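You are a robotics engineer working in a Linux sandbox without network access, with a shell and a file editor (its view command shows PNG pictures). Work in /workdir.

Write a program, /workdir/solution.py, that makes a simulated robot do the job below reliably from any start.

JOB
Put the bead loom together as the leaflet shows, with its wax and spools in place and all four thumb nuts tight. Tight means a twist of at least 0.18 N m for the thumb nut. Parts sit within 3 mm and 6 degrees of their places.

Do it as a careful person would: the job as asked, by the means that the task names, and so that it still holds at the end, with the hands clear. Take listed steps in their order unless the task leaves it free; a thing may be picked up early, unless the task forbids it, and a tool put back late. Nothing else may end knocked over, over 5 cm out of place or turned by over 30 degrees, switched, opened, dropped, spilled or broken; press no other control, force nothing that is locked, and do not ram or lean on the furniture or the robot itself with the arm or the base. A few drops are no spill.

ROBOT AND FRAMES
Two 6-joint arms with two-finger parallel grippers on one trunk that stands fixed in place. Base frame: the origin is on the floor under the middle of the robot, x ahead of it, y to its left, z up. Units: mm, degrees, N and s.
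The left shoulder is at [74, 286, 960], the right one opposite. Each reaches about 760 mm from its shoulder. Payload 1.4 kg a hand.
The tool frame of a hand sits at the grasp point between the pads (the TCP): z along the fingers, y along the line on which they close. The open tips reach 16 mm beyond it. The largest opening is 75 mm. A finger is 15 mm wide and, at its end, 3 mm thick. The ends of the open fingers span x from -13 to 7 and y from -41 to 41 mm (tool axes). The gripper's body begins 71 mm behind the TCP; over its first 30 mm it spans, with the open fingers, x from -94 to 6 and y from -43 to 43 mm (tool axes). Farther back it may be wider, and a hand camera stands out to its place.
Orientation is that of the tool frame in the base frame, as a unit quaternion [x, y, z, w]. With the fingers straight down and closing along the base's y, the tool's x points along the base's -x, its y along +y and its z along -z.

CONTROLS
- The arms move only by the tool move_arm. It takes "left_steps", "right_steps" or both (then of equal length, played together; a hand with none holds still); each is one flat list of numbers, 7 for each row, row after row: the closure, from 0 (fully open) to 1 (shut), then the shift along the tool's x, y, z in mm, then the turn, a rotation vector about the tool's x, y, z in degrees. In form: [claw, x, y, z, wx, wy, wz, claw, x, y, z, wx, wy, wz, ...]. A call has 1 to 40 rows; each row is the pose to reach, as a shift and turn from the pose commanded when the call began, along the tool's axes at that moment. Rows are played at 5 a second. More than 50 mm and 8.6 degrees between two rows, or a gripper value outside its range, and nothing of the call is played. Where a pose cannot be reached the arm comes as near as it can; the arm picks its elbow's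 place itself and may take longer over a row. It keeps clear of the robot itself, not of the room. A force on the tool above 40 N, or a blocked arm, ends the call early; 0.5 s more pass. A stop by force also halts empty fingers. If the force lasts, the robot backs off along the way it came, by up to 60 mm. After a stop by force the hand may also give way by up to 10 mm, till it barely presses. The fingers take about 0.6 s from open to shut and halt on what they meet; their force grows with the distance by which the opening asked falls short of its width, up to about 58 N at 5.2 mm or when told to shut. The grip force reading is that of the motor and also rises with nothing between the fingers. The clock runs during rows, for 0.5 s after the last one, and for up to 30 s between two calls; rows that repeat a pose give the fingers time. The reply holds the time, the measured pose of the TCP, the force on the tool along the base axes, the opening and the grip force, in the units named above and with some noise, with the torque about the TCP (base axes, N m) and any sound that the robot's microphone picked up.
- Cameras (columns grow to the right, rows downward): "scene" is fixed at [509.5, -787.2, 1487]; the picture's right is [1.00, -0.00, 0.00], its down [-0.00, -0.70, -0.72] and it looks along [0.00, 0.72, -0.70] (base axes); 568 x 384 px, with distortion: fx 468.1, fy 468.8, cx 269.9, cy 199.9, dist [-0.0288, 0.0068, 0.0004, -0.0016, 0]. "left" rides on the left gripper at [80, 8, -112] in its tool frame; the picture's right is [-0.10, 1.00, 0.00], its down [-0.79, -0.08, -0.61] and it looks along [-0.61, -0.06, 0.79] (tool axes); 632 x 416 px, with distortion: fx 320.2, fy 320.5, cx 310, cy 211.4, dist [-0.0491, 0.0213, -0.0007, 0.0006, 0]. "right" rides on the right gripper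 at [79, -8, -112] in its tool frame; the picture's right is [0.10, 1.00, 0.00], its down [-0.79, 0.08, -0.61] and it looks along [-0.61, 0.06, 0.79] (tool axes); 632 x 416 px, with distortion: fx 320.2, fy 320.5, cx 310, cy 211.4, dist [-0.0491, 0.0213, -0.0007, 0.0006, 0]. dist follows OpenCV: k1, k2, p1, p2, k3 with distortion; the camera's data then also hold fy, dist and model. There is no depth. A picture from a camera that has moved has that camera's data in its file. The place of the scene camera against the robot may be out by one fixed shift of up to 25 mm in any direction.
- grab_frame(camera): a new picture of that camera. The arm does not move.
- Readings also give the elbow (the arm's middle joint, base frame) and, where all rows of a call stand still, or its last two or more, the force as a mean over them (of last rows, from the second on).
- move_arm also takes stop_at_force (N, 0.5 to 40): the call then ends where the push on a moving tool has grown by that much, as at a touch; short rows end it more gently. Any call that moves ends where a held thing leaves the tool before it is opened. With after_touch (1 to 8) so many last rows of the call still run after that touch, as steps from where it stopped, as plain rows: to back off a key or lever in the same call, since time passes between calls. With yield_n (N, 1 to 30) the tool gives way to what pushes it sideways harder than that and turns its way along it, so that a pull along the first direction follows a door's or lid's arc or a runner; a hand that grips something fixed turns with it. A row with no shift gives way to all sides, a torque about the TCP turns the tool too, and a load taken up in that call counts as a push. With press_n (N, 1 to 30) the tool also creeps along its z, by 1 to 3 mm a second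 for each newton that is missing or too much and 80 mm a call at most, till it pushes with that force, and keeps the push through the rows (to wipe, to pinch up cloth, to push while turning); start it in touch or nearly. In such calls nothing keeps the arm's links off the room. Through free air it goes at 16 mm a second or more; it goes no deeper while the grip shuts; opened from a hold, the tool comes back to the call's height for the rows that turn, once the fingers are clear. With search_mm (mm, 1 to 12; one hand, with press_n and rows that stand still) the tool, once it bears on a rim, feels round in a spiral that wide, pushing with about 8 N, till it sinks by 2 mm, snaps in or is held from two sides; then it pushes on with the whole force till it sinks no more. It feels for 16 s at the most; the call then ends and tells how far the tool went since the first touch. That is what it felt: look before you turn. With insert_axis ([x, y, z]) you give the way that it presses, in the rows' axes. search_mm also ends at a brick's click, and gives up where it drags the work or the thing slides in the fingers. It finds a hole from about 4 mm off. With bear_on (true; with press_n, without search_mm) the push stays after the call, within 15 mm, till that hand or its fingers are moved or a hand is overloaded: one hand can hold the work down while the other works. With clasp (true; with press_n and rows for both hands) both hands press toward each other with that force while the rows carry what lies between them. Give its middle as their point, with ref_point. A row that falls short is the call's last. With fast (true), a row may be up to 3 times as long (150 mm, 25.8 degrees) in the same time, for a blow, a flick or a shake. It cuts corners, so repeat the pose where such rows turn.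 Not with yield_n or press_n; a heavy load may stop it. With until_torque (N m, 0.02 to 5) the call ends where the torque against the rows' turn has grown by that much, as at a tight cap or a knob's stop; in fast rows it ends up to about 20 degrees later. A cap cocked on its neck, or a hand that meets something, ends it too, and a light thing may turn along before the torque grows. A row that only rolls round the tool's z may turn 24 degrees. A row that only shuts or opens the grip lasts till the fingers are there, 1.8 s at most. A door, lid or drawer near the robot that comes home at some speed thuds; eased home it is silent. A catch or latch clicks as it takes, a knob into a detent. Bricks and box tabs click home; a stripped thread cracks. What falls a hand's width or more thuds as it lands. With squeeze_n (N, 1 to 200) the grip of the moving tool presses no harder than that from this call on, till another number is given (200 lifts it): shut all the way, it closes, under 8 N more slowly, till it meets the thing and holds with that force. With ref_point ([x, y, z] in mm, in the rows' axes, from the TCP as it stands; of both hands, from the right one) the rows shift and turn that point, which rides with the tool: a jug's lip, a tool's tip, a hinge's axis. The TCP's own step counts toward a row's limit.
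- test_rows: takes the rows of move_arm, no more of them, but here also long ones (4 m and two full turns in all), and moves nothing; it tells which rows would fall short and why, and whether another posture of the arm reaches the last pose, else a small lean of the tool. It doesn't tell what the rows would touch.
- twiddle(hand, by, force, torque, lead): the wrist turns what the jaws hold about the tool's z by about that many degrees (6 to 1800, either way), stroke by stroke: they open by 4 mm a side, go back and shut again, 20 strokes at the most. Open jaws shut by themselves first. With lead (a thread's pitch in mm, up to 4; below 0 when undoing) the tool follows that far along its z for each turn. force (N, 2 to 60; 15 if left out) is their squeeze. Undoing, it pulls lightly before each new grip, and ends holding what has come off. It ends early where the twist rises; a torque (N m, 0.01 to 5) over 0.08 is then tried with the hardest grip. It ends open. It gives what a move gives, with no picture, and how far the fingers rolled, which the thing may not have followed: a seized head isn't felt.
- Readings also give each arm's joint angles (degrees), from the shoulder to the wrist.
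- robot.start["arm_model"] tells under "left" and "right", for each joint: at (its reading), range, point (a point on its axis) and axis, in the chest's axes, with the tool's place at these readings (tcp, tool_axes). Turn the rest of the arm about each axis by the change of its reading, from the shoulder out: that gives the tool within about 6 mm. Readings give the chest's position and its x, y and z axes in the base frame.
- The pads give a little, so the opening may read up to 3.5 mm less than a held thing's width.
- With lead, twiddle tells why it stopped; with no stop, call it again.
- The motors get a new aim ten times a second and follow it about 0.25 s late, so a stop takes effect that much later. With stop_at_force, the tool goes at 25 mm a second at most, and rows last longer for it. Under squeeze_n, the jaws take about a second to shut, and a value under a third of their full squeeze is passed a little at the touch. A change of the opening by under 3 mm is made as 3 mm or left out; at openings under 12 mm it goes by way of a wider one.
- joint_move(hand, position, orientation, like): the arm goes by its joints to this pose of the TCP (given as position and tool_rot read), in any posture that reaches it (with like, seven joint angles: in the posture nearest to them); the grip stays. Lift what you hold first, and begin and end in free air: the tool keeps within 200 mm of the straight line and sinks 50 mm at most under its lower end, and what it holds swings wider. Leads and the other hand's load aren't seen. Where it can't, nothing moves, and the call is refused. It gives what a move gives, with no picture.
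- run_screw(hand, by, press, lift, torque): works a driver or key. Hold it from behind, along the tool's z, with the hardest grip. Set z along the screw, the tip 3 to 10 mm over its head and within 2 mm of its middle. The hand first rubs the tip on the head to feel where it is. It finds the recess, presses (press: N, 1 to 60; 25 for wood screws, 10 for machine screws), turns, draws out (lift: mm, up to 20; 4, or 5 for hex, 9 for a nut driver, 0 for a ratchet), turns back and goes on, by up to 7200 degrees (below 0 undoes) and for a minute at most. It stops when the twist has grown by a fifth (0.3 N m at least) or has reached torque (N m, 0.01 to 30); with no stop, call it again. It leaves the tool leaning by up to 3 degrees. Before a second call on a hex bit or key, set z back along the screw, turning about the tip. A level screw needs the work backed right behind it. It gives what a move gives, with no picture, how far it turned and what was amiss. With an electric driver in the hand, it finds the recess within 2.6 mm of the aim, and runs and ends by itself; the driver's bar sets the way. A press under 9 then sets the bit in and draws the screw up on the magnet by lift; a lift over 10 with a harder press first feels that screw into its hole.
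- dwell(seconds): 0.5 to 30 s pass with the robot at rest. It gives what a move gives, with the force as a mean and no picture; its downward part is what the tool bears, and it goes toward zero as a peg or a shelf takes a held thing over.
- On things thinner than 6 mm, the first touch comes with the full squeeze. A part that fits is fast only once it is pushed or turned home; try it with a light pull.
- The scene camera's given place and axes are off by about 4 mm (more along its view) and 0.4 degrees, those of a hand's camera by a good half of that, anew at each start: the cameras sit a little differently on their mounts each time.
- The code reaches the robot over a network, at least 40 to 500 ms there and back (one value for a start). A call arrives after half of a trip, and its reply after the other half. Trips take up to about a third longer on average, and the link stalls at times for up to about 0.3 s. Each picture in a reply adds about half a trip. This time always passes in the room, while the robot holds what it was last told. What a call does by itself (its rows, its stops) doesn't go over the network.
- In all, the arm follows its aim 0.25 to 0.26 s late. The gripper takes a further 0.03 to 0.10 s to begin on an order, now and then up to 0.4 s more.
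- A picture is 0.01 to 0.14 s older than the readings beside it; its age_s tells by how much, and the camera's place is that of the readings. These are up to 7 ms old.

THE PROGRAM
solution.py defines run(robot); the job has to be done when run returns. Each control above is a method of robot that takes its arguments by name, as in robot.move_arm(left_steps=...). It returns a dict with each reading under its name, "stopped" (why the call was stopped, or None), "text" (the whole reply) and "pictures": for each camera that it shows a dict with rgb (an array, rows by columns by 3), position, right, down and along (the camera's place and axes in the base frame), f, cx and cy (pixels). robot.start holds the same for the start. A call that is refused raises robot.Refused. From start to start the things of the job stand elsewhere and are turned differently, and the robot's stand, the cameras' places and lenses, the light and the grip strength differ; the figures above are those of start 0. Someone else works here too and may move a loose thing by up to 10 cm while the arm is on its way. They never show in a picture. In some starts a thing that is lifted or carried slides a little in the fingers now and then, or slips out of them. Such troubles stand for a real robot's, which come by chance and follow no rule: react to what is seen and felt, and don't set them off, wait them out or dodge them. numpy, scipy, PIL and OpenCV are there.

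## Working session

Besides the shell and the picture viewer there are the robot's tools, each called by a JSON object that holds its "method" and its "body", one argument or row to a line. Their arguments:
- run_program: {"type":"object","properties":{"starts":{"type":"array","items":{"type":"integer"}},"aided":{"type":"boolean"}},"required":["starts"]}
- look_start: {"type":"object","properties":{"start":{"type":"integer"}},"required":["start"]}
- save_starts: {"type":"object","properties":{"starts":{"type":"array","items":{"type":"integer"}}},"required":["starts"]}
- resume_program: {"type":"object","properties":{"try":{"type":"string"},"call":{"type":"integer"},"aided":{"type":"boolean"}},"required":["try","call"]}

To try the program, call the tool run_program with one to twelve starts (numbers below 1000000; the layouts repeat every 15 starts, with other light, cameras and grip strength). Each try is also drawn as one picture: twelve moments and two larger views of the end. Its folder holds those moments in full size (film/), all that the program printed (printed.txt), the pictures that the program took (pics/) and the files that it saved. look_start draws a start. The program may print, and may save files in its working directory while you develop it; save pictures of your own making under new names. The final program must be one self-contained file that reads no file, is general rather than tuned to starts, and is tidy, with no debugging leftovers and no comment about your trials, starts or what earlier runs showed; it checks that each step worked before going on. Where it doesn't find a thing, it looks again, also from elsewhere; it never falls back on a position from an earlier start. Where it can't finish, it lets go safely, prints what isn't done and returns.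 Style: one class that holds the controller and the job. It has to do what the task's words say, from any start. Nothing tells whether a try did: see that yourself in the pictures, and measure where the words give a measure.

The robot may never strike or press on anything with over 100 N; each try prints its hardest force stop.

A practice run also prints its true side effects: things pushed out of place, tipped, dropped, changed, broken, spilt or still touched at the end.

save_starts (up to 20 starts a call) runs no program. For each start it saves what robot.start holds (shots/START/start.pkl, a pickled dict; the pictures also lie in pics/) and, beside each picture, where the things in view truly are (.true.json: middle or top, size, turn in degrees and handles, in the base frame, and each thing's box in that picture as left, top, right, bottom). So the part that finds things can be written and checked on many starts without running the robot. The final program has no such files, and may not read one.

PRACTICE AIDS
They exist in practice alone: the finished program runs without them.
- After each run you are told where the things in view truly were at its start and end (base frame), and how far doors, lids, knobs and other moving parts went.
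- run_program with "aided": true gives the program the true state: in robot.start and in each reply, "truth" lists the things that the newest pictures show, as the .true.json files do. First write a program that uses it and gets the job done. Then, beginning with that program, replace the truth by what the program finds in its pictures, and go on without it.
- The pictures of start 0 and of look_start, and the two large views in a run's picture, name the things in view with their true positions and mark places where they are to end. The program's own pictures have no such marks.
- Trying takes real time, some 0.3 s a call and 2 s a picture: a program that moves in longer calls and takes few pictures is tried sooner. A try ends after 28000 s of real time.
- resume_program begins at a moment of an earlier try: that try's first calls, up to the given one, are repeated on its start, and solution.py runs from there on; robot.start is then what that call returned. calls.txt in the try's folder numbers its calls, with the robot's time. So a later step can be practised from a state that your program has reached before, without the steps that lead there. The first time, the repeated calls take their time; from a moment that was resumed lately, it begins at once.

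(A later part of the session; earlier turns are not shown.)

```bash
cd /workdir && cat src/20_shapes.py
```

```text
# --------------------------------------------------------------------------------------- shapes

def shape(colours, body, boxes=(), rods=(), lines=(), circles=(), lean=0.0):
    """A part's model: solid boxes (low, high) and rods (end, end, radius), and the edges to look for.

    The body (half length, half width, bottom, top) gives the points that have to show the part's
    colours, and round it pairs of points of which at least one must not. Resting is its pose on a level top.
    """
    def arrays(items):
        return [[np.array(value, float) for value in item] for item in items]

    def outline(grow, z):
        if model.round:
            return ring(z * Z, Z, length + grow, 14)[0]
        x, y = length + grow, width + grow
        points = [[u, sign * y, z] for sign in (-1, 1) for u in np.linspace(-x, x, 8)]
        points += [[sign * x, v, z] for sign in (-1, 1) for v in np.linspace(-y, y, 5)[1:-1]]
        return carry(turn(X, lean), points)

    length, width, bottom, top = body
    model = Record(colours=colours, body=body, round=length == width, lines=arrays(lines), circles=arrays(circles),
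                   boxes=[(np.minimum(a, b), np.maximum(a, b)) for a, b in arrays(boxes)], rods=arrays(rods),
                   resting=np.eye(4), fall=0)
    margin = 2.0 + width / 25
    model.inside = np.vstack([outline(-margin, top - 1), outline(-margin, bottom + 1)[::2], outline(-0.6 * width, top)[::2]])
    model.around = np.stack([outline(margin, bottom), outline(margin, top)])
    model.hulls = [box_corners(low, high) for low, high in model.boxes]
    model.hulls += [np.vstack([ring(end, unit(b - a), radius, 16)[0] for end in (a, b)]) for a, b, radius in model.rods]
    model.hulls = model.hulls or [outline(0, top)]
    model.corners = np.vstack(model.hulls)
    return model


def moved(model, at):
    """A model's edges and solids at another pose; its boxes come out right for quarter turns only."""
    return dict(lines=[carry(at, line) for line in model.lines],
                circles=[(carry(at, centre), at[:3, :3] @ axis, radius) for centre, axis, radius in model.circles],
                rods=[(*carry(at, [a, b]), radius) for a, b, radius in model.rods],
                boxes=[np.sort(carry(at, box), axis=0) for box in model.boxes],
                hulls=[carry(at, hull) for hull in model.hulls])


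def joined(model, other, at):
    """A model with another fixed to it."""
    pieces = {name: getattr(model, name) + items for name, items in moved(other, at).items()}
    return changed(model, colours=model.colours + " " + other.colours, **pieces)


def grounded(at, points):
    """The pose, shifted so that the lowest of its points is at height zero."""
    return shift(-carry(at, points)[:, 2].min() * Z) @ at


def tipped(model, fall):
    """The model of a part that has fallen over by this angle; its lie is the upright model's pose in it."""
    lie = grounded(turn(Y if model.round else X, fall) @ shift(-np.mean(model.body[2:]) * Z), model.corners)
    corners = carry(lie, model.corners)
    low, high = corners.min(axis=0), corners.max(axis=0)
    box = shape(model.colours, (*np.round((high - low)[:2] / 2, 1), 0, high[2]))
    return changed(model, **moved(model, lie), corners=corners, body=box.body, round=box.round, inside=carry(lie, model.inside),
                   around=box.around + (low + high) * [0.5, 0.5, 0], fall=fall, lie=lie)


def box_corners(low, high):
    return np.array([[x, y, z] for x in (low[0], high[0]) for y in (low[1], high[1]) for z in (low[2], high[2])], float)


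def box_edges(low, high):
    corners = box_corners(low, high)
    return [(corners[i], corners[i + bit]) for i in range(8) for bit in (1, 2, 4) if not i & bit]


def skin(low, high, spacing):
    """Points on the faces of a box."""
    axes = [np.linspace(a, b, 2 + int((b - a) / spacing)) for a, b in zip(low, high)]
    grid = np.stack(np.meshgrid(*axes), axis=-1).reshape(-1, 3)
    return grid[(np.isclose(grid, low) | np.isclose(grid, high)).any(axis=1)]


def ring(centre, axis, radius, count):
    """Points round a circle, and its direction at each."""
    first = unit(np.cross(axis, X if abs(axis[0]) < 0.7 else Y))
    angles = np.arange(count)[:, None] * 2 * np.pi / count
    spokes = np.cos(angles) * first + np.sin(angles) * np.cross(axis, first)
    return centre + radius * spokes, np.cross(axis, spokes)


def build_shapes():
    """The models of all parts. Long parts lie along their x; all but the roller have z = 0 below."""
    both = (-1, 1)
    posts = [([i * STUD_X, j * STUD_Y], STUD_TOP - 0.8, 2.9) for i in both for j in both]
    posts += [([i * PEG_X, 0], PEG_TOP - 0.6, 2.9) for i in both]
    slab = ([-150, -70, 0], [150, 70, BED_TOP - 1.5])
    bed = shape("brown", (150, 70, 0, BED_TOP), [slab],
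                [([*at, BED_TOP], [*at, top], radius) for at, top, radius in posts], box_edges(*slab),
                [([*at, top], Z, radius) for at, top, radius in posts] + [((RING_TOP - 0.8) * Z, Z, r) for r in (17.1, 19.4)])

    inner, outer, top, half = NOTCH_X - 5.7, NOTCH_X + 5.7, SIDE_HEIGHT, 9.15
    profile = [(138, 0), (138, top - 6), (132, top), (outer + 2, top), (outer, top - 3), (outer, NOTCH_FLOOR),
               (inner, NOTCH_FLOOR), (inner, top - 3), (inner - 2, top)]
    profile += [(-x, z) for x, z in reversed(profile)]
    side = shape("pale", (138, half, 0, top),
                 [([-138, -half, 0], [138, half, NOTCH_FLOOR]), ([-inner, -half, 0], [inner, half, top - 3]),
                  ([2 - inner, -half, 0], [inner - 2, half, top])]
                 + [([i * near, -half, 0], [i * far, half, high]) for i in both
                    for near, far, high in ((outer, 138, top - 6), (outer + 2, 132, top))],
                 lines=[([x, j * half, z], [u, j * half, w]) for j in both
                        for (x, z), (u, w) in zip(profile, profile[1:] + profile[:1])]
                 + [([x, -half, z], [x, half, z]) for x, z in profile],
                 circles=[([i * STUD_X, 0, top], Z, 3.8) for i in both])

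    top = COMB_HEIGHT - 0.7
    bar = ([-62, -11, 0], [62, 11, top])
    comb = shape("brown", (62, 11, 0, top), [bar], [([-30, 0, top + 3], [30, 0, top + 3], 3.0)], box_edges(*bar),
                 [([i * STUD_Y, 0, top], Z, 3.6) for i in both])
    turned = ((-39.0, 39.0, 13.0), (39.0, 40.0, 12.0), (40.0, 62.0, 4.3), (62.0, 72.0, 9.3), (63.7, 70.3, 11.0))
    turned += tuple((-b, -a, radius) for a, b, radius in turned[1:])
    roller = shape("pale", (39.4, 11, -5, 5), rods=[(a * X, b * X, radius) for a, b, radius in turned],
                   circles=[(i * x * X, X, r) for i in both for x, r in ((39, 13), (40, 12), (63.7, 11), (70.3, 11), (72, 9.3))])
    roller.resting = shift(13 * Z)
    board = ([-85, -62, 0], [85, 62, 6.4])
    rest = shape("pale", (85, 62, 0, 6.4),
                 [board] + [([i * 46, j * REST_AXLE_X + k * 6, 6], [i * 54, j * REST_AXLE_X + k * 12, 26])
                            for i in both for j in both for k in both], lines=box_edges(*board))
    nut = shape("yellow white", (13, 13, 6.4, 16.3),
                rods=[(0 * Z, 7.4 * Z, 7.2), (7.4 * Z, 15.3 * Z, 13.4), (15.3 * Z, 16.2 * Z, 12.6)],
                circles=[(z * Z, Z, r) for z, r in ((0, 3.4), (0, 6.9), (7.4, 13.4), (15.3, 13.5), (16.2, 12.6), (16.2, 3.1))])
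    wax = shape("yellow", (16, 16, 0, 19), rods=[(0 * Z, 18.5 * Z, 15.8)],
                circles=[(0 * Z, Z, 15.8), (18.5 * Z, Z, 15.8), (19.6 * Z, Z, 14.5)])
    spool = shape("red pale", (13.5, 13.5, 0, 39.3),
                  rods=[(0 * Z, 3 * Z, 13.5), (3 * Z, 36.3 * Z, 13.0), (36.3 * Z, 39.3 * Z, 13.5)],
                  circles=[(z * Z, Z, r) for z, r in ((0, 13.5), (3, 13), (36.3, 13.5), (39.3, 13.5), (39.3, 3.4))])
    sheet = carry(shift(6 * Z) @ turn(X, LEAFLET_SLOPE), [[-210, 0, 0], [210, 0, 0], [210, 297, 0], [-210, 297, 0]])
    leaflet = shape("print", (210, 148.5, 0, 0), lines=zip(sheet, np.roll(sheet, 1, axis=0)), lean=LEAFLET_SLOPE)
    for points in (leaflet.inside, leaflet.around, leaflet.corners, *leaflet.hulls):
        points += sheet.mean(axis=0)
    shapes = dict(bed=bed, leaflet=leaflet, rest=rest, side=side, comb=comb, roller=roller, spool=spool, wax=wax, nut=nut)
    return {kind: changed(model, kind=kind) for kind, model in shapes.items()}


def finger_shape(opening):
    """The outline of the fingers as the hand's own camera sees it."""
    outline = np.array([[6, 20.95, -42], [6, 11.46, -20], [3.92, 8.26, -4], [5.88, 3.32, 16], [5.88, 0.4, 16],
                        [-6.02, 0.4, 16], [-24.13, 0.88, -4], [-38.63, 2.01, -20]]) + opening / 2 * Y
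    both = [outline * [1, sign, 1] for sign in (-1, 1)]
    return Record(colours="", lines=[edge for line in both for edge in zip(line, line[1:])],
                  boxes=[], rods=[], circles=[], corners=np.vstack(both), fall=0)


SHAPES = build_shapes()
FALLEN = {kind: [tipped(SHAPES[kind], fall) for fall in falls]
          for kind, falls in dict(wax=[90], spool=[90], side=[90], comb=[90, 152], nut=[50, 90, 180]).items()}
PLATFORM = np.array([[-100.0, -425.0, 838.0], [164.0, 425.0, 858.0]])
PLATFORM_TOP = skin(np.append(PLATFORM[0, :2], PLATFORM[1, 2]), PLATFORM[1], 12)


def edge_points(model, eye, spacing):
    """Points on a model's edges and outlines as seen from eye, and the edge's direction at each."""
    lines, points, directions = list(model.lines), [], []
    for a, b, radius in model.rods:
        axis = unit(b - a)
        across = eye - a - axis * ((eye - a) @ axis)
        near = min(radius / np.linalg.norm(across), 1.0)
        for sign in (-1, 1):
            rim = radius * (near * unit(across) + sign * np.sqrt(1 - near ** 2) * np.cross(axis, unit(across)))
            lines.append((a + rim, b + rim))
    for a, b in lines:
        count = max(1, int(np.linalg.norm(b - a) / spacing))
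        points.append(a + (np.arange(count)[:, None] + 0.5) / count * (b - a))
        directions.append(np.tile(unit(b - a), (count, 1)))
    for centre, axis, radius in model.circles:
        on_ring, along = ring(centre, axis, radius, max(10, int(6.3 * radius / spacing)))
        points.append(on_ring)
        directions.append(along)
    return np.vstack(points), np.vstack(directions)


def hides(model, eye, points, skin=0.25):
    """For each point, whether the model's solids stand between it and the eye."""
    if model.fall:
        return hides(SHAPES[model.kind], carry(inverse(model.lie), eye), carry(inverse(model.lie), points))
    rays = points - eye
    rays[np.abs(rays) < 1e-9] = 1e-9
    hidden = np.zeros(len(points), bool)
    for low, high in model.boxes:
        first, second = (low + skin - eye) / rays, (high - skin - eye) / rays
        enter, leave = np.minimum(first, second).max(axis=1), np.maximum(first, second).min(axis=1)
        hidden |= (enter < leave) & (enter < 1) & (leave > 0)
    for a, b, radius in model.rods:
        axis, start = unit(b - a), eye - a
        along, height = rays @ axis, start @ axis
        across, off = rays - along[:, None] * axis, start - height * axis
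        square, mixed = (across ** 2).sum(axis=1), across @ off
        root = np.sqrt(np.maximum(mixed ** 2 - square * (off @ off - (radius - skin) ** 2), 0))
        first, second = (skin - height) / along, (np.linalg.norm(b - a) - skin - height) / along
        enter = np.maximum((-mixed - root) / square, np.minimum(first, second))
        leave = np.minimum((-mixed + root) / square, np.maximum(first, second))
        hidden |= (enter < leave) & (enter < 1) & (leave > 0)
    return hidden


def hand_hulls(opening):
    """Convex pieces of the gripper in the tool frame."""
    hulls = [box_corners([-94, -45, -101], [6, 45, -71]), box_corners([-94, -opening / 2, -72], [6, opening / 2, -58])]
    for sign in (-1, 1):
        levels = [[[x, sign * (opening / 2 + y), z] for x in (back, FINGER_FRONT) for y in (0, thickness)]
                  for z, back, thickness in FINGER]
        hulls += [np.array(lower + upper) for lower, upper in zip(levels, levels[1:])]
    return hulls


# ------------------------------------------------------------------------------------- pictures

def read_picture(picture):
    axes = Rotation.from_matrix(np.transpose([picture["right"], picture["down"], picture["along"]])).as_matrix()
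    rgb = np.asarray(picture["rgb"])
    return Record(rgb=rgb, image=cv2.GaussianBlur(rgb.astype(np.float32), (0, 0), 0.5),
                  size=np.array(rgb.shape[1::-1]), given=pose(axes, picture["position"]),
                  focal=np.array([picture["f"], picture.get("fy", picture["f"])]),
                  centre=np.array([picture["cx"], picture["cy"]]),
                  distortion=np.array(picture.get("dist", np.zeros(5)), float),
                  blocked=np.zeros(rgb.shape[:2], bool), edges={})


def project(view, points):
    """Pixels for points in the camera's frame; what lies behind the camera lands far outside."""
    k1, k2, p1, p2, _ = view.distortion
    depth = np.maximum(points[..., 2], 1.0)
    x, y = points[..., 0] / depth, points[..., 1] / depth
    square = np.minimum(x * x + y * y, 2.0)
    radial = 1 + square * (k1 + square * k2)
    bend_x, bend_y = np.clip(x, -2, 2), np.clip(y, -2, 2)
    pixels = np.stack([x * radial + 2 * p1 * bend_x * bend_y + p2 * (square + 2 * bend_x ** 2),
                       y * radial + 2 * p2 * bend_x * bend_y + p1 * (square + 2 * bend_y ** 2)], axis=-1)
    return np.clip(pixels * view.focal + view.centre, -9999, 9999)


def in_sight(view, pixels, border=3):
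    inside = ((pixels > border) & (pixels < view.size - 1 - border)).all(axis=-1)
    columns, rows = np.moveaxis(np.where(inside[..., None], np.round(pixels), 0).astype(int), -1, 0)
    return inside & ~view.blocked[rows, columns]


def sightings(view, points):
    """For points in the camera's frame: whether each is in sight, and its row and column if so."""
    pixels = project(view, points)
    seen = in_sight(view, pixels, 1)
    columns, rows = np.moveaxis(np.where(seen[..., None], np.round(pixels), 0).astype(int), -1, 0)
    return seen, rows, columns


def silhouette(view, hulls):
    """The pixels that convex solids, given in the camera's frame, cover."""
    mask = np.zeros(view.blocked.shape, np.uint8)
    for hull in hulls:
        ahead = hull[hull[:, 2] > 15]
        if len(ahead) >= 3:
            outline = cv2.convexHull(np.round(project(view, ahead) * 8).astype(np.int32))
            cv2.fillConvexPoly(mask, outline, 1, shift=3)
    return mask


def visible_edges(view, model, placed, solids, pitch=3.0):
    """The model's edge points that the view shows, their pixels and normals; poses are in the camera's frame."""
    eye = inverse(placed)[:3, 3]
    nearest = np.linalg.norm(eye - np.clip(eye, model.corners.min(axis=0), model.corners.max(axis=0)))
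    spacing = 0.8 * pitch * max(nearest, 40.0) / view.focal[0]
    points, directions = edge_points(model, eye, spacing)
    seen = carry(placed, points)
    pixels = project(view, seen)
    along = (project(view, carry(placed, points + 0.1 * directions)) - pixels) / 0.1
    length = np.linalg.norm(along, axis=1)
    keep = np.flatnonzero((seen[:, 2] > 20) & in_sight(view, pixels) & (length * seen[:, 2] > 0.15 * view.focal[0]))
    keep = keep[np.diff(np.floor(np.cumsum(length[keep]) * spacing / pitch), prepend=-1) > 0]
    for other, at in solids:
        if len(keep):
            back = inverse(at)
            keep = keep[~hides(other, back[:3, 3], carry(back, seen[keep]))]
    along = along[keep] / length[keep, None]
    return points[keep], pixels[keep], np.c_[along[:, 1], -along[:, 0]]


def edge_maps(view, reach):
    """For six directions of the normal, how strong an edge lies within about that many pixels."""
    if reach not in view.edges:
        across, down = (cv2.Sobel(cv2.GaussianBlur(view.image, (0, 0), 0.8), -1, *order) / 8 for order in ((1, 0), (0, 1)))
        level, disc = view.image.mean(axis=2) + 25, cv2.getStructuringElement(cv2.MORPH_ELLIPSE, (2 * (reach // 2) + 1,) * 2)
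        view.edges[reach] = []
        for cosine, sine in zip(np.cos(np.arange(6) * np.pi / 6).tolist(), np.sin(np.arange(6) * np.pi / 6).tolist()):
            square, askew = (np.linalg.norm(a * across + b * down, axis=2) for a, b in ((cosine, sine), (-sine, cosine)))
            strength = np.maximum((square - 2 * askew) / level - 0.015, 0) * ~view.blocked
            view.edges[reach].append(cv2.GaussianBlur(cv2.dilate(strength / (strength + 0.04), disc), (0, 0), reach / 2))
    return np.array(view.edges[reach])


def find_steps(view, pixels, normals, reach):
    """For each pixel, the strongest colour steps along its normal: their offsets and strengths (0 to 1)."""
    offsets = np.arange(-reach - 1, reach + 1.01, 0.5)
    line = pixels[:, None] + offsets[:, None] * normals[:, None]
    aside = np.c_[-normals[:, 1], normals[:, 0]][:, None]
    before, middle, after = (cv2.remap(view.image, (line + side * aside).astype(np.float32), None, cv2.INTER_LINEAR,
                                       borderMode=cv2.BORDER_REPLICATE) for side in (-1, 0, 1))
    profile = (before + middle + after) / 3
    slope = np.linalg.norm(profile[:, 2:] - profile[:, :-2], axis=2)
    askew = np.linalg.norm(after - before, axis=2)[:, 2:-2] / 2
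    left, peak, right = slope[:, :-2], slope[:, 1:-1], slope[:, 2:]
    fine = np.clip(0.25 * (left - right) / np.minimum(left - 2 * peak + right, -1e-6), -0.3, 0.3)
    strength = np.maximum((peak - askew) / (profile[:, 2:-2].mean(axis=2) + 25) - 0.025, 0)
    strength *= (peak >= left) & (peak > right)
    best = np.argsort(-strength, axis=1)[:, :6]
    strength = np.take_along_axis(strength, best, axis=1)
    return np.take_along_axis(offsets[2:-2] + fine, best, axis=1), strength / (strength + 0.1)
```

```bash
cd /workdir && cat dev/trace.py dev/full.py dev/noturn.py dev/drops.py dev/build.sh dev/ed.py dev/brief.sh; cat dev/wrap.py | head -60
```

```text
import functools, os
SHOW=dict(take=0,bring=0,release=0,lower=1,tighten=0,recover=0,set_aside=0,search=None,survey=0,glance=None)
def _sup(b): return ' '.join(f'{p.kind[:3]}{p.fit.support*100:.0f}{"" if p.seen else "!"}' for p in b.world.parts if p.fit and p.known)
def _truth(b,part):
    P=where(b.world,part)[:3,3]; T=b.robot.things(part.kind)
    return min(T,key=lambda t:np.linalg.norm(np.array(t[0][:2])-P[:2])) if T else None
def _n(b): return len(b.robot.log)-1+getattr(b,'n0',0)
def _rel(b,m):
    if m.place is None or not hasattr(m,"parent"): return ""
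    T=inverse(where(b.world,m.parent)@m.place)@where(b.world,m.part); k=m.part.kind
    return f'{T[:3,3].round(1)} a{b.departure(m)[2]:.1f}'
_last={}
def TRACE(*a):
    if a[0]=='load': _last['load']=a[1:]
    elif a[0]=='align' and a[2]>max(a[1]+.08,.42): print('        align %.2f -> %.2f'%a[1:3],a[3].round(1),a[4])
class Traced(LoomBuilder):
    skip_turning=False; stop_after=None
    def say(s,*a): print(f'[{_n(s)} {s.robot.clock:.0f}s]',*a,flush=True)
    def checkpoint(s,name):
        pickle.dump({k:v for k,v in vars(s).items() if k not in('robot','reply')}|{'n0':_n(s)},open(f'ck_{_n(s)}.pkl','wb')); s.say('CHECKPOINT',name)
    patience=None
    def persist(s,action,patience): return super().persist(action,patience if s.patience is None else s.patience)
    def search(s,kind,found):
        if found(): return
        s.say('SEARCH',kind,s.robot.things(kind))
        try: super().search(kind,found)
        finally: s.say('  searched',[(p.model.fall,where(s.world,p)[:3,3].round().tolist(),round(float(heading(where(s.world,p)))),p.fit and round(p.fit.support,2)) for p in s.world.parts if p.kind==kind and p.known],s.robot.things(kind))
    def set_aside(s,hand):
        s.say('SET ASIDE',hand); super().set_aside(hand)
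    def pass_on(s,giver):
        s.passing=s.held(giver); m=plan_pass(s.world,giver,s.passing); s.say('PASS ON cost %.1f'%m.cost,m.place[:3,3].round(),(m.place@m.take)[:3,2].round(1),'grip',m.grip[:3,3].round(),'lean %.0f'%tilt(m.grip))
        try: super().pass_on(giver)
        finally: s.say('  passed',_truth(s,s.passing)); s.passing=None
    def survey(s):
        if hasattr(s,'n0'): return
        super().survey(); s.say('SURVEY',[(p.kind,*where(s.world,p)[:2,3].round().astype(int).tolist()) for p in s.world.parts if p.known],'unknown',[p.kind for p in s.world.parts if not p.known])
    def advance(s,kind):
        if s.stop_after and STEPS.index(kind)>STEPS.index(s.stop_after): return False
        if free_seats(s.world,kind) or kind=='nut': s.checkpoint(kind)
        return super().advance(kind)
    def look(s,camera,kinds=(),picture=None):
        if picture is not None and hasattr(s,'n0'): return
        v=super().look(camera,kinds,picture)
        if not hasattr(s.robot,'beliefs'): s.robot.beliefs={}
        s.robot.beliefs[len(s.robot.log)-1]=(camera,camera_pose(s.world,camera),[((p.kind,p.model.fall) if p.model.fall else p.kind,where(s.world,p),p.seen,p.fit.support if p.fit else None) for p in s.world.parts if p.known])
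        p=getattr(s,'passing',None)
        if p: s.say('    pass look',camera,p.seen,p.fit and (round(p.fit.support,2),p.fit.count),untwist(where(s.world,p)@getattr(p.model,'lie',np.eye(4))).round(1),_truth(s,p))
        return v
    def take(s,m):
        y=m.take[:3,1]
        s.say(f'TAKE {m.part.kind}{m.part.model.fall or ""} {m.hand} cost {m.cost:.1f} lean {tilt(m.grip):.0f} grip {m.grip[:3,3].round()} askew {"" if m.part.model.round else np.degrees(np.arcsin(y[[0,2]])).round()} at {where(s.world,m.part)[:3,3].round()} -> {"seat" if m.parent else "SPOT"} {"" if m.place is None else m.place[:2,3].round()} true',_truth(s,m.part))
        super().take(m); s.say('  taken, width',s.world.opening[m.hand],_truth(s,m.part))
    def drag(s,m):
        s.say(f'DRAG {m.hand} cost {m.cost:.1f} lean {tilt(m.take):.0f} at {where(s.world,m.part)[:3,3].round()} -> {m.place[:2,3].round()} joints',joints_for(s.world.arms[m.hand],where(s.world,m.part)@m.take)[0].round(),'true',_truth(s,m.part))
        super().drag(m); s.say('  dragged to',where(s.world,m.part)[:3,3].round(),heading(where(s.world,m.part)).round(),_truth(s,m.part))
    def reach(s,hand,goal,*a):
        n=_n(s); super().reach(hand,goal,*a)
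        s.say('  reached in',_n(s)-n,_sup(s),'err',(where(s.world,hand)[:3,3]-goal[:3,3]).round(1),'elbow %.0f'%joints_for(s.world.arms[hand],s.world.read[hand])[0][2])
    def watch_load(s,m):
        super().watch_load(m); p=m.part
        s.say('    load',' '.join(f'{b:.2f}/{c}'+'*'*(a==_last['load'][1]) for a,b,c in _last['load'][0]) if p.fit else None,'' if p.seen else 'UNSEEN','in hand',untwist(m.grip@p.base@twist(s.world.mean[p.slot])).round(1) if hasattr(m,'grip') else '','rel',_rel(s,m),'bed',f'{s.world.bed.fit.support:.2f}' if s.world.bed.fit else None,_truth(s,p))
    def settle(s,hand,goal):
        n=_n(s); super().settle(hand,goal)
        if _n(s)-n>1: s.say('      settled in',_n(s)-n,'F',s.reply[hand+'_contact_force'])
    def slide(s,hand,goal,step=12.0,shake=0.0):
        super().slide(hand,goal,step,shake)
        m=getattr(s,'lowering',None)
        if m: s.say('      down shake',shake,_rel(s,m),'F',s.reply[hand+'_contact_force'],_truth(s,m.part))
    def lower(s,m,e):
        s.lowering=m
        try: r=super().lower(m,e)
        finally: s.lowering=None
        if not r: s.say('  LOWER FAILED')
        return r
    def release(s,m):
        try: super().release(m)
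        finally: s.say('  released',_sup(s),_truth(s,m.part),'bed',s.robot.things('bed'))
    def tighten(s,nut):
        s.say('TIGHTEN',_truth(s,nut)); s.turning=nut; y0=_truth(s,nut)
        try:
            super().tighten(nut)
            if s.skipped:
                w=s.world; nut.base=nut.base@shift(5*Z); w.bed.model=SHAPES['bed']
                for p in w.fitted: w.bed.model=joined(w.bed.model,p.model,p.base)
        finally:
            s.turning=0; s.look('scene'); y1=_truth(s,nut)
            s.say('  tightened',nut.turned,y1,'PAST SEAT',wrap(y0[1]-y1[1]) if y0 else None,'bed',s.robot.things('bed'))
    def stroke(s,hand,nut,tools,squeeze,last):
        nut.strokes=getattr(nut,'strokes',0)+1
        s.skipped=s.skip_turning and (len(tools)>52 or hasattr(s,"drops"))
        if s.skipped and nut.strokes>1: nut.turned=2300; return True
        return super().stroke(hand,nut,tools,squeeze,last)
    def play(s,hand,aims,openings=None,**o):
        r=super().play(hand,aims,openings,**o)
        if getattr(s,'turning',0) and s.openings[hand]==0 and 'squeeze_n' not in o: s.say(f'    stroke {hand} rows {len(aims)} {"run" if o else "LAST"} free {r} T',s.reply[hand+'_wrist_torque'],'F',s.reply[hand+'_contact_force'],'w',s.world.opening[hand],'z %.1f'%where(s.world,s.turning)[2,3],s.turning.turned,_truth(s,s.turning),s.robot.things('bed'))
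        return r
def start_traced(robot,checkpoint=None,**flags):
    if checkpoint:
        b=Traced.__new__(Traced); vars(b).update(pickle.load(open(checkpoint,'rb'))); b.robot=robot; b.reply=robot.start; print('RESUMED',b.n0)
        w=b.world; robot.start=dict(robot.start,pictures=dict.fromkeys(['scene',*HANDS],1))
        if not hasattr(w,'first_read'): w.first_read=dict(w.read); w.bare=np.pad(w.bare,((0,20),(20,20)))
        if not hasattr(w,'mishaps'): w.mishaps=[]
        if not hasattr(w,'fitted'):
            w.fitted=[]
            for p in w.parts: p.turned=0.0
        if not hasattr(b,'errand'): b.errand=(None,None)
        for p in w.parts+w.fitted:
            f=getattr(p.model,'fall',0); p.model=[m for m in FALLEN[p.kind] if m.fall==f][0] if f else SHAPES[p.kind]
            if not hasattr(p,'dropped'): p.dropped=bool(p.misses and not p.known)
        w.parts+=w.fitted; w.fitted=[]
        for p in list(w.parts):
            if p.parent is w.bed: fit_in(w,p,p.base)
    else: b=Traced(robot)
    vars(b).update(flags); return b
def main(robot): start_traced(robot).build()
def main(robot): start_traced(robot,skip_turning=True).build()

class Dropping(Traced):
    drops={}; drop_row=None; bringing=False; extra=True; budget=14
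    def bring(s,m):
        s.bringing=m.parent is not None
        try: super().bring(m)
        finally: s.bringing=False
    def travel(s,hand,goal,opening=None,past=()):
        load=s.held(hand)
        if load and s.bringing and s.drops.get(load.kind,0)>0:
            s.drops[load.kind]-=1; s.drop_row=int(np.random.default_rng(int(abs(goal[0,3])*1000)).integers(1,12))
        super().travel(hand,goal,opening,past)
    def play(s,hand,aims,openings=None,**o):
        if not s.drop_row: return super().play(hand,aims,openings,**o)
        k=min(s.drop_row,len(aims)-1); s.drop_row=None; aims=np.concatenate([aims,aims[-1:],aims[-1:]])[:k+3]; p=s.held(hand)
        super().play(hand,aims,np.r_[[0.0]*k,[s.world.opening[hand]+10]*3]); super().play(hand,[aims[-1]]*5,0.0)
        at=where(s.world,p)[:3,3].round(); s.robot.grab_frame(camera='scene')
        s.say('DROPPED',p.kind,'row',k,'at',at,'in bed',carry(inverse(where(s.world,s.world.bed)),at).round(),'->',_truth(s,p)); return False
    def search(s,kind,found):
        if found(): return
        super().search(kind,found)
        for p in s.world.parts:
            if s.extra and p.kind==kind and p.dropped and p.known and p.parent is None and kind in('nut','comb','wax'):
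                at=where(s.world,p)[:3,3]; hand=min(HANDS,key=lambda h:np.linalg.norm(s.world.arms[h].base-at))
                for d in (310,220):
                    with suppress(Setback): s.look_at(hand,at,0,[],d,14); s.say('  EXTRA',kind,d,p.model.fall,_truth(s,p))
    def advance(s,kind):
        s.spent=getattr(s,'spent',{}); s.spent[kind]=s.spent.get(kind,0)+1
        try:
            if s.spent[kind]>s.budget+3*COUNTS[kind]+(20 if kind=='nut' else 0): raise Deadlock('budget')
            if s.searches[kind]: raise Deadlock('not found')
            return super().advance(kind)
        except Deadlock as e:
            s.say('NOTE ABANDONED',kind,e,s.robot.things(kind))
            if kind in('side','comb'): raise
            return False
def main(robot):
    b=Dropping(robot); b.skip_turning=True; b.patience=30; b.drops=dict(wax=2,spool=2,side=2,roller=2,comb=2,nut=4); b.build()
#!/bin/bash
# build.sh probe.py : sources + spy + probe -> solution.py
cd /workdir; cat src/*.py dev/wrap.py "$@" > solution.py; python3 -m py_compile solution.py && python3 dev/smoke.py | tail -4
def sub(f,a,b):
    f='/workdir/'+f; s=open(f).read(); assert s.count(a)==1,(f,a,s.count(a)); open(f,'w').write(s.replace(a,b))
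def between(f,a,b,new):
    f='/workdir/'+f; s=open(f).read(); i=s.index(a); j=s.index(b,i+1); open(f,'w').write(s[:i]+new+s[j:])
G,S,M,F,P,O,T='src/10_geometry.py','src/20_shapes.py','src/30_matching.py','src/40_filter.py','src/50_planning.py','src/60_motion.py','dev/trace.py'
#!/bin/bash
# brief.sh RUN : the main lines of a trace
grep -E "SEARCH|searched|PASS|passed|SET AS|DROP|TAKE|DRAG|dragged|released|Setback|Giving|FAILED|SURVEY|tightened|move_arm|While|Not done|assembled|real time|UNSEEN|Error|line " /workdir/runs/$1/trace.txt | cut -c1-${2:-190}


import pickle, time, traceback
np.set_printoptions(linewidth=200, suppress=True, precision=2)
KIND={'loom bed':'bed','thread wax':'wax','warp spool':'spool','loom side':'side','warp roller':'roller','comb bar':'comb','thumb nut':'nut','roller rest':'rest','leaflet':'leaflet'}
class Spy:
    def __init__(s, robot):
        s.robot=robot; s.start=robot.start; s.Refused=robot.Refused; s.log=[('start',{},robot.start)]; s.truth=robot.start.get('truth'); s.clock=0
    def __getattr__(s, name):
        f=getattr(s.robot,name)
        def call(**k):
            r=f(**k); s.log.append((name,k,r)); s.truth=r.get('truth') or s.truth; s.clock=r.get('clock',s.clock)
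            n=note(r)
            if name!='grab_frame' and (n or r.get('stopped')): print(f'      [{len(s.log)-1}] {name}',r.get('stopped'),n)
            return r
        return call
    def things(s,kind): return [(t['centre'],t['yaw'],t['tilt']) for t in s.truth or [] if KIND.get(t['name'])==kind]
def note(r):
    return [l for l in r['text'].split('\n') if l.strip() and not l.startswith(('left_','right_','chest','clock')) and 'joints allow' not in l]
def run(robot):
    spy=Spy(robot); spy.beliefs={}; T0=time.time()
    import sys,re; out=sys.stdout; sys.stdout=open('trace.txt','w')
    try: main(spy)
    except Exception: traceback.print_exc(file=sys.stdout)
    finally:
        sys.stdout.close(); sys.stdout=out
        for l in open('trace.txt'):
            if re.search('Setback|Giving|FAILED|move_arm|While|Not done|assembled|Error|line |NOTE',l) and 'torque grew' not in l: print(l.strip()[:150])
        for name,k,r in spy.log[1:]:
            for p in (r.get('pictures') or {}).values(): p['rgb']=cv2.imencode('.png',np.asarray(p['rgb']))[1]
        data=pickle.dumps((spy.log,vars(spy).get('beliefs')))
        for i in range(0,len(data),30000000): open('log.pkl'+('.%d'%(i//30000000) if i else ''),'wb').write(data[i:i+30000000])
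        print('real time %.0f cpu %.0f'%(time.time()-T0,time.process_time()))
```

```bash
cd /workdir && cat dev/d1.py dev/d3.py; ls /tmp/drops | wc -l; ls /tmp/drops | sed 's/_[0-9]*\.pkl//' | sort | uniq -c | awk '{printf "%s:%s ", $2, $1}'
```

```text
"""d1.py pattern [max pictures] : finds on the drop set -> /tmp/finds/*.pkl"""
import os; os.environ['OPENBLAS_NUM_THREADS']='1'
from lib import *
from multiprocessing import Pool
cv2.setNumThreads(1)
def refresh(w):
    for p in w.parts+w.fitted:
        f=p.model.fall; p.model=[m for m in FALLEN[p.kind] if m.fall==f][0] if f else SHAPES[p.kind]
    for p in w.fitted: w.bed.model=joined(w.bed.model,p.model,p.base)
def views(f,most):
    w,kind,t,items=pickle.load(open(f,'rb')); refresh(w)
    for c,cam,reply,pic in items[:most]:
        note_readings(w,reply); view=prepare(w,pic,cam); follow_parts(w,view); yield w,kind,t,c,view
def work(f):
    out=[]
    for w,kind,t,c,view in views(f,MOST):
        t0=time.time(); C=camera_pose(w,view.camera); v=np.array(t['centre'])-C[:3,3]; finds=[]
        vis=bool(sightings(view,carry(inverse(C),np.array([t['centre']])))[0][0])
        for x in dropped_finds(w,view,kind):
            P=C@x.fit.pose; m=x.model; mid=carry(P,(m.corners.min(0)+m.corners.max(0))/2)
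            pts,_,nr=visible_edges(x.novel,m,x.fit.pose,[(m,x.fit.pose)]+[o[:2] for o in x.others]); full=len(visible_edges(changed(view,blocked=view.blocked&False),m,x.fit.pose,[(m,x.fit.pose)])[0])
            finds.append(dict(fall=m.fall,err=np.linalg.norm((mid-t['centre'])[:2]),dz=mid[2]-t['centre'][2],s=x.fit.support,n=x.fit.count,full=full,e=float(edge_fit(x.novel,x.fit.pose,pts,nr,2)) if len(pts) else 0,P=P,pose=x.fit.pose,**{k:float(v) for k,v in vars(x.colours).items()}))
        out.append(dict(call=c,vis=vis,dist=np.linalg.norm(v),ang=np.degrees(np.arccos(-unit(v)[2])),finds=finds,time=time.time()-t0))
    pickle.dump((kind,t,out),open(f.replace('drops','finds'),'wb'))
if __name__=='__main__':
    os.makedirs('/tmp/finds',exist_ok=True); MOST=int(sys.argv[2]) if len(sys.argv)>2 else 5
    fs=[f for p in sys.argv[1].split(',') for f in sorted(glob.glob(f'/tmp/drops/*{p}*.pkl'))]
    Pool(2).map(work,fs,1)
import glob,pickle,sys,numpy as np
def lie(kind,t):
    a=t['tilt']
    if kind=='roller': return 0
    if kind in('wax','spool','side'): return 90 if 45<a<135 else 0
    return min({'comb':[0,90,152],'nut':[0,50,90,180]}[kind],key=lambda f:abs(f-a))
Q=eval('lambda x:'+(sys.argv[1] if len(sys.argv)>1 else "x['s']+x['score']"))
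A=eval('lambda x:'+(sys.argv[2] if len(sys.argv)>2 else "x['s']>.5 and x['own']>.6 and x['seen']>.8 and x['n']>.55*x['full'] and x['bare']<.15"))
st=dict(ok=0,miss=0,none=0,false=0,lie=0); never=[]
for f in sorted(glob.glob('/tmp/finds/*.pkl')):
    kind,t,out=pickle.load(open(f,'rb')); got=0
    for o in out:
        fs=sorted([x for x in o['finds'] if A(x)],key=lambda x:-Q(x)); fm=lambda x:'f{fall} err{err:.0f} dz{dz:.0f} s{s:.2f} e{e:.2f} n{n}/{full} own{own:.2f} seen{seen:.2f} c{score:.2f}'.format(**x)
        r='none' if not fs and not o['vis'] else 'miss' if not fs else 'false' if fs[0]['err']>12 else 'lie' if fs[0]['fall']!=lie(kind,t) else 'ok'
        st[r]+=1; got+=r=='ok'
        if r in('false','lie'):
            good=sorted([x for x in o['finds'] if x['err']<12 and x['fall']==lie(kind,t)],key=lambda x:-Q(x))[:1]
            print(r,f[11:-4].replace('start',''),o['call'],kind,t['tilt'],'d%.0f a%.0f'%(o['dist'],o['ang']),fm(fs[0]),'| true',*map(fm,good))
    if not got: never.append(f[11:-4].replace('start','')+kind)
print(st,never)
70
039_start17:3 040_start17:1 042_start36:8 042_start37:13 042_start38:3 042_start39:4 042_start40:18 042_start41:6 043_start44:1 043_start48:1 043_start51:1 044_start55:1 044_start56:1 044_start57:3 044_start59:3 044_start62:1 044_start63:2 
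```

```bash
cd /workdir && sed -n 1,60p src/10_geometry.py; grep -n "def pointing" -A8 src/10_geometry.py; grep -h "reached in" runs/044_start5[4-9]/trace.txt | grep -o "rol[0-9]*!\?" | sort | uniq -c | awk '{printf "%s:%s ", $2, $1}'; cat dev/mkdrops.py; cat dev/lib.py | head -40
```

```text
"""Assembles the bead loom: wax, spools, sides, rollers, comb bars and thumb nuts, in the leaflet's order.

Every picture is matched against edge models of the parts. One Kalman filter takes from these
matches both the places of the parts and the errors of the arms' readings, so the hands can be
steered in the frame of the table. Units are mm, degrees, N and N m; poses are 4 x 4 matrices.
"""
from contextlib import suppress
from itertools import permutations, product
from types import SimpleNamespace as Record

import cv2
import numpy as np
from scipy.spatial import KDTree
from scipy.spatial.transform import Rotation

X, Y, Z = np.eye(3)
HANDS = ("left", "right")
TABLE = 740.0
FULL_OPENING, SHUT = 75.0, 8.0

# The loom, in the frame of its bed (origin in the middle of the underside).
BED_TOP, STUD_TOP, STUD_X, STUD_Y, PEG_X, PEG_TOP, RING_TOP = 18.0, 88.0, 80.0, 50.0, 49.0, 39.0, 24.0
SIDE_HEIGHT, NOTCH_X, NOTCH_FLOOR, AXLE_RADIUS = 46.0, 118.0, 26.0, 4.5
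COMB_HEIGHT, NUT_HEIGHT, NUT_TRAVEL, NUT_PITCH = 12.0, 16.6, 6.0, 1.0
REST_AXLE_HEIGHT, REST_AXLE_X = 22.6, 30.0
LEAFLET_SLOPE = 60.0

# A finger in the tool frame, by level: z, x of its back edge, thickness. Its front edge is straight.
FINGER = np.array([[16.0, -10.0, 3.0], [-4.0, -24.0, 7.5], [-20.0, -38.0, 13.5],
                   [-42.0, -62.0, 23.5], [-58.0, -94.0, 31.0], [-72.0, -94.0, 31.0]])
FINGER_FRONT = 6.5


def changed(record, **fields):
    return Record(**{**vars(record), **fields})


def other_hand(hand):
    return HANDS[1 - HANDS.index(hand)]


# ---------------------------------------------------------------------------------------- poses

def unit(v):
    return v / np.linalg.norm(v, axis=-1, keepdims=True)


def pose(rotation, position):
    rotation, position = np.asarray(rotation, float), np.asarray(position, float)
    out = np.zeros(np.broadcast_shapes(rotation.shape[:-2], position.shape[:-1]) + (4, 4))
    out[..., :3, :3], out[..., :3, 3], out[..., 3, 3] = rotation, position, 1.0
    return out


def shift(vector):
    return pose(np.eye(3), vector)


def turn(axis, degrees):
    vector = np.asarray(axis, float) * np.asarray(degrees, float)[..., None]
113:def pointing(yaw, lean=0.0, roll=0.0):
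114-    """The tool with its fingers down and forward by lean, facing yaw, rolled about the fingers."""
115-    return turn(Z, yaw) @ turn(Y, 180.0 - np.asarray(lean, float)) @ turn(Z, roll)
116-
117-
118-# ----------------------------------------------------------------------------------------- arms
119-
120-def read_arm(start, hand):
121-    """The chain of an arm: a swivel, three parallel pitch joints, a wrist yaw and a roll."""
rol37:1 rol40:1 rol44:2 rol47:2 rol49:1 rol51:3 rol52:1 rol53:1 rol54:4 rol55:1 rol56:4 rol57:3 rol58:1 rol59:2 rol60:2 rol61:2 rol62:1 rol63:1 rol67:1 rol69:2 rol84:1 """collects search pictures with a dropped part in view -> /tmp/drops/*.pkl"""
from show import *
import re,os
from multiprocessing import Pool
KIND={'thread wax':'wax','warp spool':'spool','loom side':'side','warp roller':'roller','comb bar':'comb','thumb nut':'nut'}
def work(d):
    name=os.path.basename(d); T=open(d+'/trace.txt').read().split('\n'); out=0
    if not any('SEARCH' in l for l in T) or glob.glob(f'/tmp/drops/{name}_*'): return 0
    d,log,bel,n0=load_run(name); seen=set()
    cks=sorted(int(re.findall(r'ck_(\d+)',f)[0]) for f in glob.glob(d+'/ck_*.pkl'))
    for l in T:
        m=re.match(r'\[(\d+) \d+s\] SEARCH (\w+)',l)
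        if not m or int(m.group(1)) not in cks: continue
        c,kind=int(m.group(1)),m.group(2); end=min([k for k in cks if k>c]+[len(log)+n0-1]); count=0
        w=pickle.load(open(f'{d}/ck_{c}.pkl','rb'))['world']
        lost=[p for p in w.parts if p.kind==kind and not p.known]
        if not lost or kind not in KIND.values(): continue
        others=[where(w,p)[:2,3] for p in w.parts+w.fitted if p.kind==kind and p.known]; truth=None; items=[]
        for i in sorted(bel):
            if not c<i+n0<=end or bel[i][0]=='scene': continue
            ts=[t for t in log[i][2].get('truth') or [] if KIND.get(t['name'])==kind and all(np.linalg.norm(o-t['centre'][:2])>15 for o in others)]
            if ts: truth=ts[0]
            j=max(j for j in range(i+1) if 'left_position' in log[j][2])
            items.append((i+n0,bel[i][0],{k:v for k,v in log[j][2].items() if k not in('pictures','truth')},picture(log,i,bel[i][0])))
        if truth is None: continue
        key=(kind,*np.round(np.array(truth['centre'])/6))
        if key in seen: continue
        seen.add(key); pickle.dump((w,kind,truth,items[:12]),open(f'/tmp/drops/{name}_{c:04d}.pkl','wb')); out+=1
    return out
if __name__=='__main__':
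    os.makedirs('/tmp/drops',exist_ok=True)
    ds=[d for d in sorted(glob.glob('/workdir/runs/*')) if os.path.basename(d)>='039' and os.path.exists(d+'/trace.txt')]
    print(sum(Pool(4).map(work,ds,1)))
import glob,pickle,json,sys,time
exec(compile(''.join(open(f).read() for f in sorted(glob.glob('/workdir/src/*.py'))),'/workdir/solution.py','exec'))
np.set_printoptions(linewidth=200,suppress=True,precision=2)
KIND={'loom bed':'bed','thread wax':'wax','warp spool':'spool','loom side':'side','warp roller':'roller','comb bar':'comb','thumb nut':'nut','roller rest':'rest','leaflet':'leaflet'}
def true_pose(t):
    k=KIND[t['name']]; x,y,z=t['centre']
    return standing(x,y,t['yaw']+(90 if k in('comb','roller','rest') else 0), z-0.4 if k=='roller' else TABLE)
def layout(s):
    T={}
    for c in ['scene','left','right']:
        for t in json.load(open(f'/workdir/shots/{s}/pics/000_{c}.true.json'))['things']:
            T[(t['name'],tuple(t['centre']))]=t
    return [t for k,t in sorted(T.items())]
def start_of(s): return pickle.load(open(f'/workdir/shots/{s}/start.pkl','rb'))
def overlay(world,view,k=2):
    im=cv2.resize(view.rgb[:,:,::-1],None,fx=k,fy=k,interpolation=cv2.INTER_CUBIC)
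    back=inverse(camera_pose(world,view.camera)); S=[(p.model,back@where(world,p)) for p in world.parts if p.known]
    for p in world.parts:
        if not p.known: continue
        _,px,_=visible_edges(view,p.model,back@where(world,p),S)
        for u in px: cv2.circle(im,tuple(np.round(((u+.5)*k-.5)*16).astype(int)),14,(0,255,0) if p.seen else (255,0,255),-1,cv2.LINE_AA,4)
        if len(px): cv2.putText(im,p.kind+(' %.2f'%p.fit.support if p.fit else ''),tuple((px.min(0)*k).astype(int)),0,.45,(0,0,0),1,cv2.LINE_AA)
    return im
def sheet(ims,cols,sc=1,name='/workdir/v/a.png'):
    ims=[cv2.resize(i,None,fx=sc,fy=sc,interpolation=cv2.INTER_AREA) for i in ims]
    H=max(i.shape[0] for i in ims);W=max(i.shape[1] for i in ims)
    ims=[cv2.copyMakeBorder(i,0,H-i.shape[0],0,W-i.shape[1],0) for i in ims]
    while len(ims)%cols: ims.append(ims[0]*0)
    cv2.imwrite(name,np.vstack([np.hstack(ims[i:i+cols]) for i in range(0,len(ims),cols)]))
def compare(world,truth):
    """errors of known parts against the truth, after aligning on all matched parts"""
    T=[(KIND[t['name']],true_pose(t),t) for t in truth if t['name'] in KIND]; pairs=[]; extra=[]
    for p in world.parts:
        if not p.known: continue
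        P=where(world,p)
        if p.kind=='leaflet': continue
        c=[(np.linalg.norm(B[:2,3]-P[:2,3]),i) for i,(k,B,t) in enumerate(T) if k==p.kind]
        if c and min(c)[0]<45: pairs.append((p,P,T[min(c)[1]][1],min(c)[1]))
        else: extra.append((p.kind,P[:2,3].round()))
    a=np.array([complex(*P[:2,3]) for _,P,_,_ in pairs]); b=np.array([complex(*B[:2,3]) for _,_,B,_ in pairs])
```

```bash
cd /workdir/dev && cat > d5.py <<'E'
import glob,pickle,sys,numpy as np
Q=lambda x:x['s']+x['score']
for expr in sys.argv[1:]:
    H=eval('lambda x:'+expr); st=dict(true=0,false_vis=0,false_invis=0,none_vis=0,none_invis=0); first=[]
    for f in sorted(glob.glob('/tmp/finds/*.pkl')):
        kind,t,out=pickle.load(open(f,'rb')); got=None
        for i,o in enumerate(out):
            fs=sorted([x for x in o['finds'] if H(x)],key=lambda x:-Q(x))
            v='_vis' if o['vis'] else '_invis'
            r='none'+v if not fs else 'true' if fs[0]['err']<60 else 'false'+v
            st[r]+=1
            if r=='true' and got is None: got=i
        first.append(got)
    print(expr,st,{k:first.count(k) for k in set(first)})
E
python3 d5.py "x['s']>.5 and x['own']>.6 and x['n']>25" "x['s']>.45 and x['own']>.6 and x['n']>25" "x['s']>.4 and x['own']>.6 and x['n']>25" "x['s']>.45 and x['own']>.6 and x['n']>.45*x['full']" "x['s']>.45 and x['own']>.6 and x['n']>.45*x['full'] and x['bare']<.15 and x['seen']>.4" "x['s']>.42 and x['own']>.6 and x['n']>.55*x['full'] and x['bare']<.15 and x['seen']>.4" "x['s']>.5 and x['own']>.6 and x['n']>.55*x['full'] and x['bare']<.15 and x['seen']>.4"
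```

```text
x['s']>.5 and x['own']>.6 and x['n']>25 {'true': 164, 'false_vis': 3, 'false_invis': 3, 'none_vis': 25, 'none_invis': 32} {0: 60, 1: 4, None: 3, 3: 2, 2: 1}
x['s']>.45 and x['own']>.6 and x['n']>25 {'true': 167, 'false_vis': 4, 'false_invis': 4, 'none_vis': 21, 'none_invis': 31} {0: 60, 1: 4, None: 3, 3: 2, 2: 1}
x['s']>.4 and x['own']>.6 and x['n']>25 {'true': 168, 'false_vis': 7, 'false_invis': 11, 'none_vis': 17, 'none_invis': 24} {0: 59, 1: 4, None: 4, 3: 2, 2: 1}
x['s']>.45 and x['own']>.6 and x['n']>.45*x['full'] {'true': 166, 'false_vis': 3, 'false_invis': 4, 'none_vis': 23, 'none_invis': 31} {0: 60, 1: 4, None: 3, 3: 2, 2: 1}
x['s']>.45 and x['own']>.6 and x['n']>.45*x['full'] and x['bare']<.15 and x['seen']>.4 {'true': 166, 'false_vis': 3, 'false_invis': 3, 'none_vis': 23, 'none_invis': 32} {0: 60, 1: 4, None: 3, 3: 2, 2: 1}
x['s']>.42 and x['own']>.6 and x['n']>.55*x['full'] and x['bare']<.15 and x['seen']>.4 {'true': 162, 'false_vis': 5, 'false_invis': 10, 'none_vis': 25, 'none_invis': 25} {0: 59, 1: 4, None: 4, 3: 2, 2: 1}
x['s']>.5 and x['own']>.6 and x['n']>.55*x['full'] and x['bare']<.15 and x['seen']>.4 {'true': 160, 'false_vis': 3, 'false_invis': 3, 'none_vis': 29, 'none_invis': 32} {0: 60, 1: 4, None: 3, 3: 2, 2: 1}
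```

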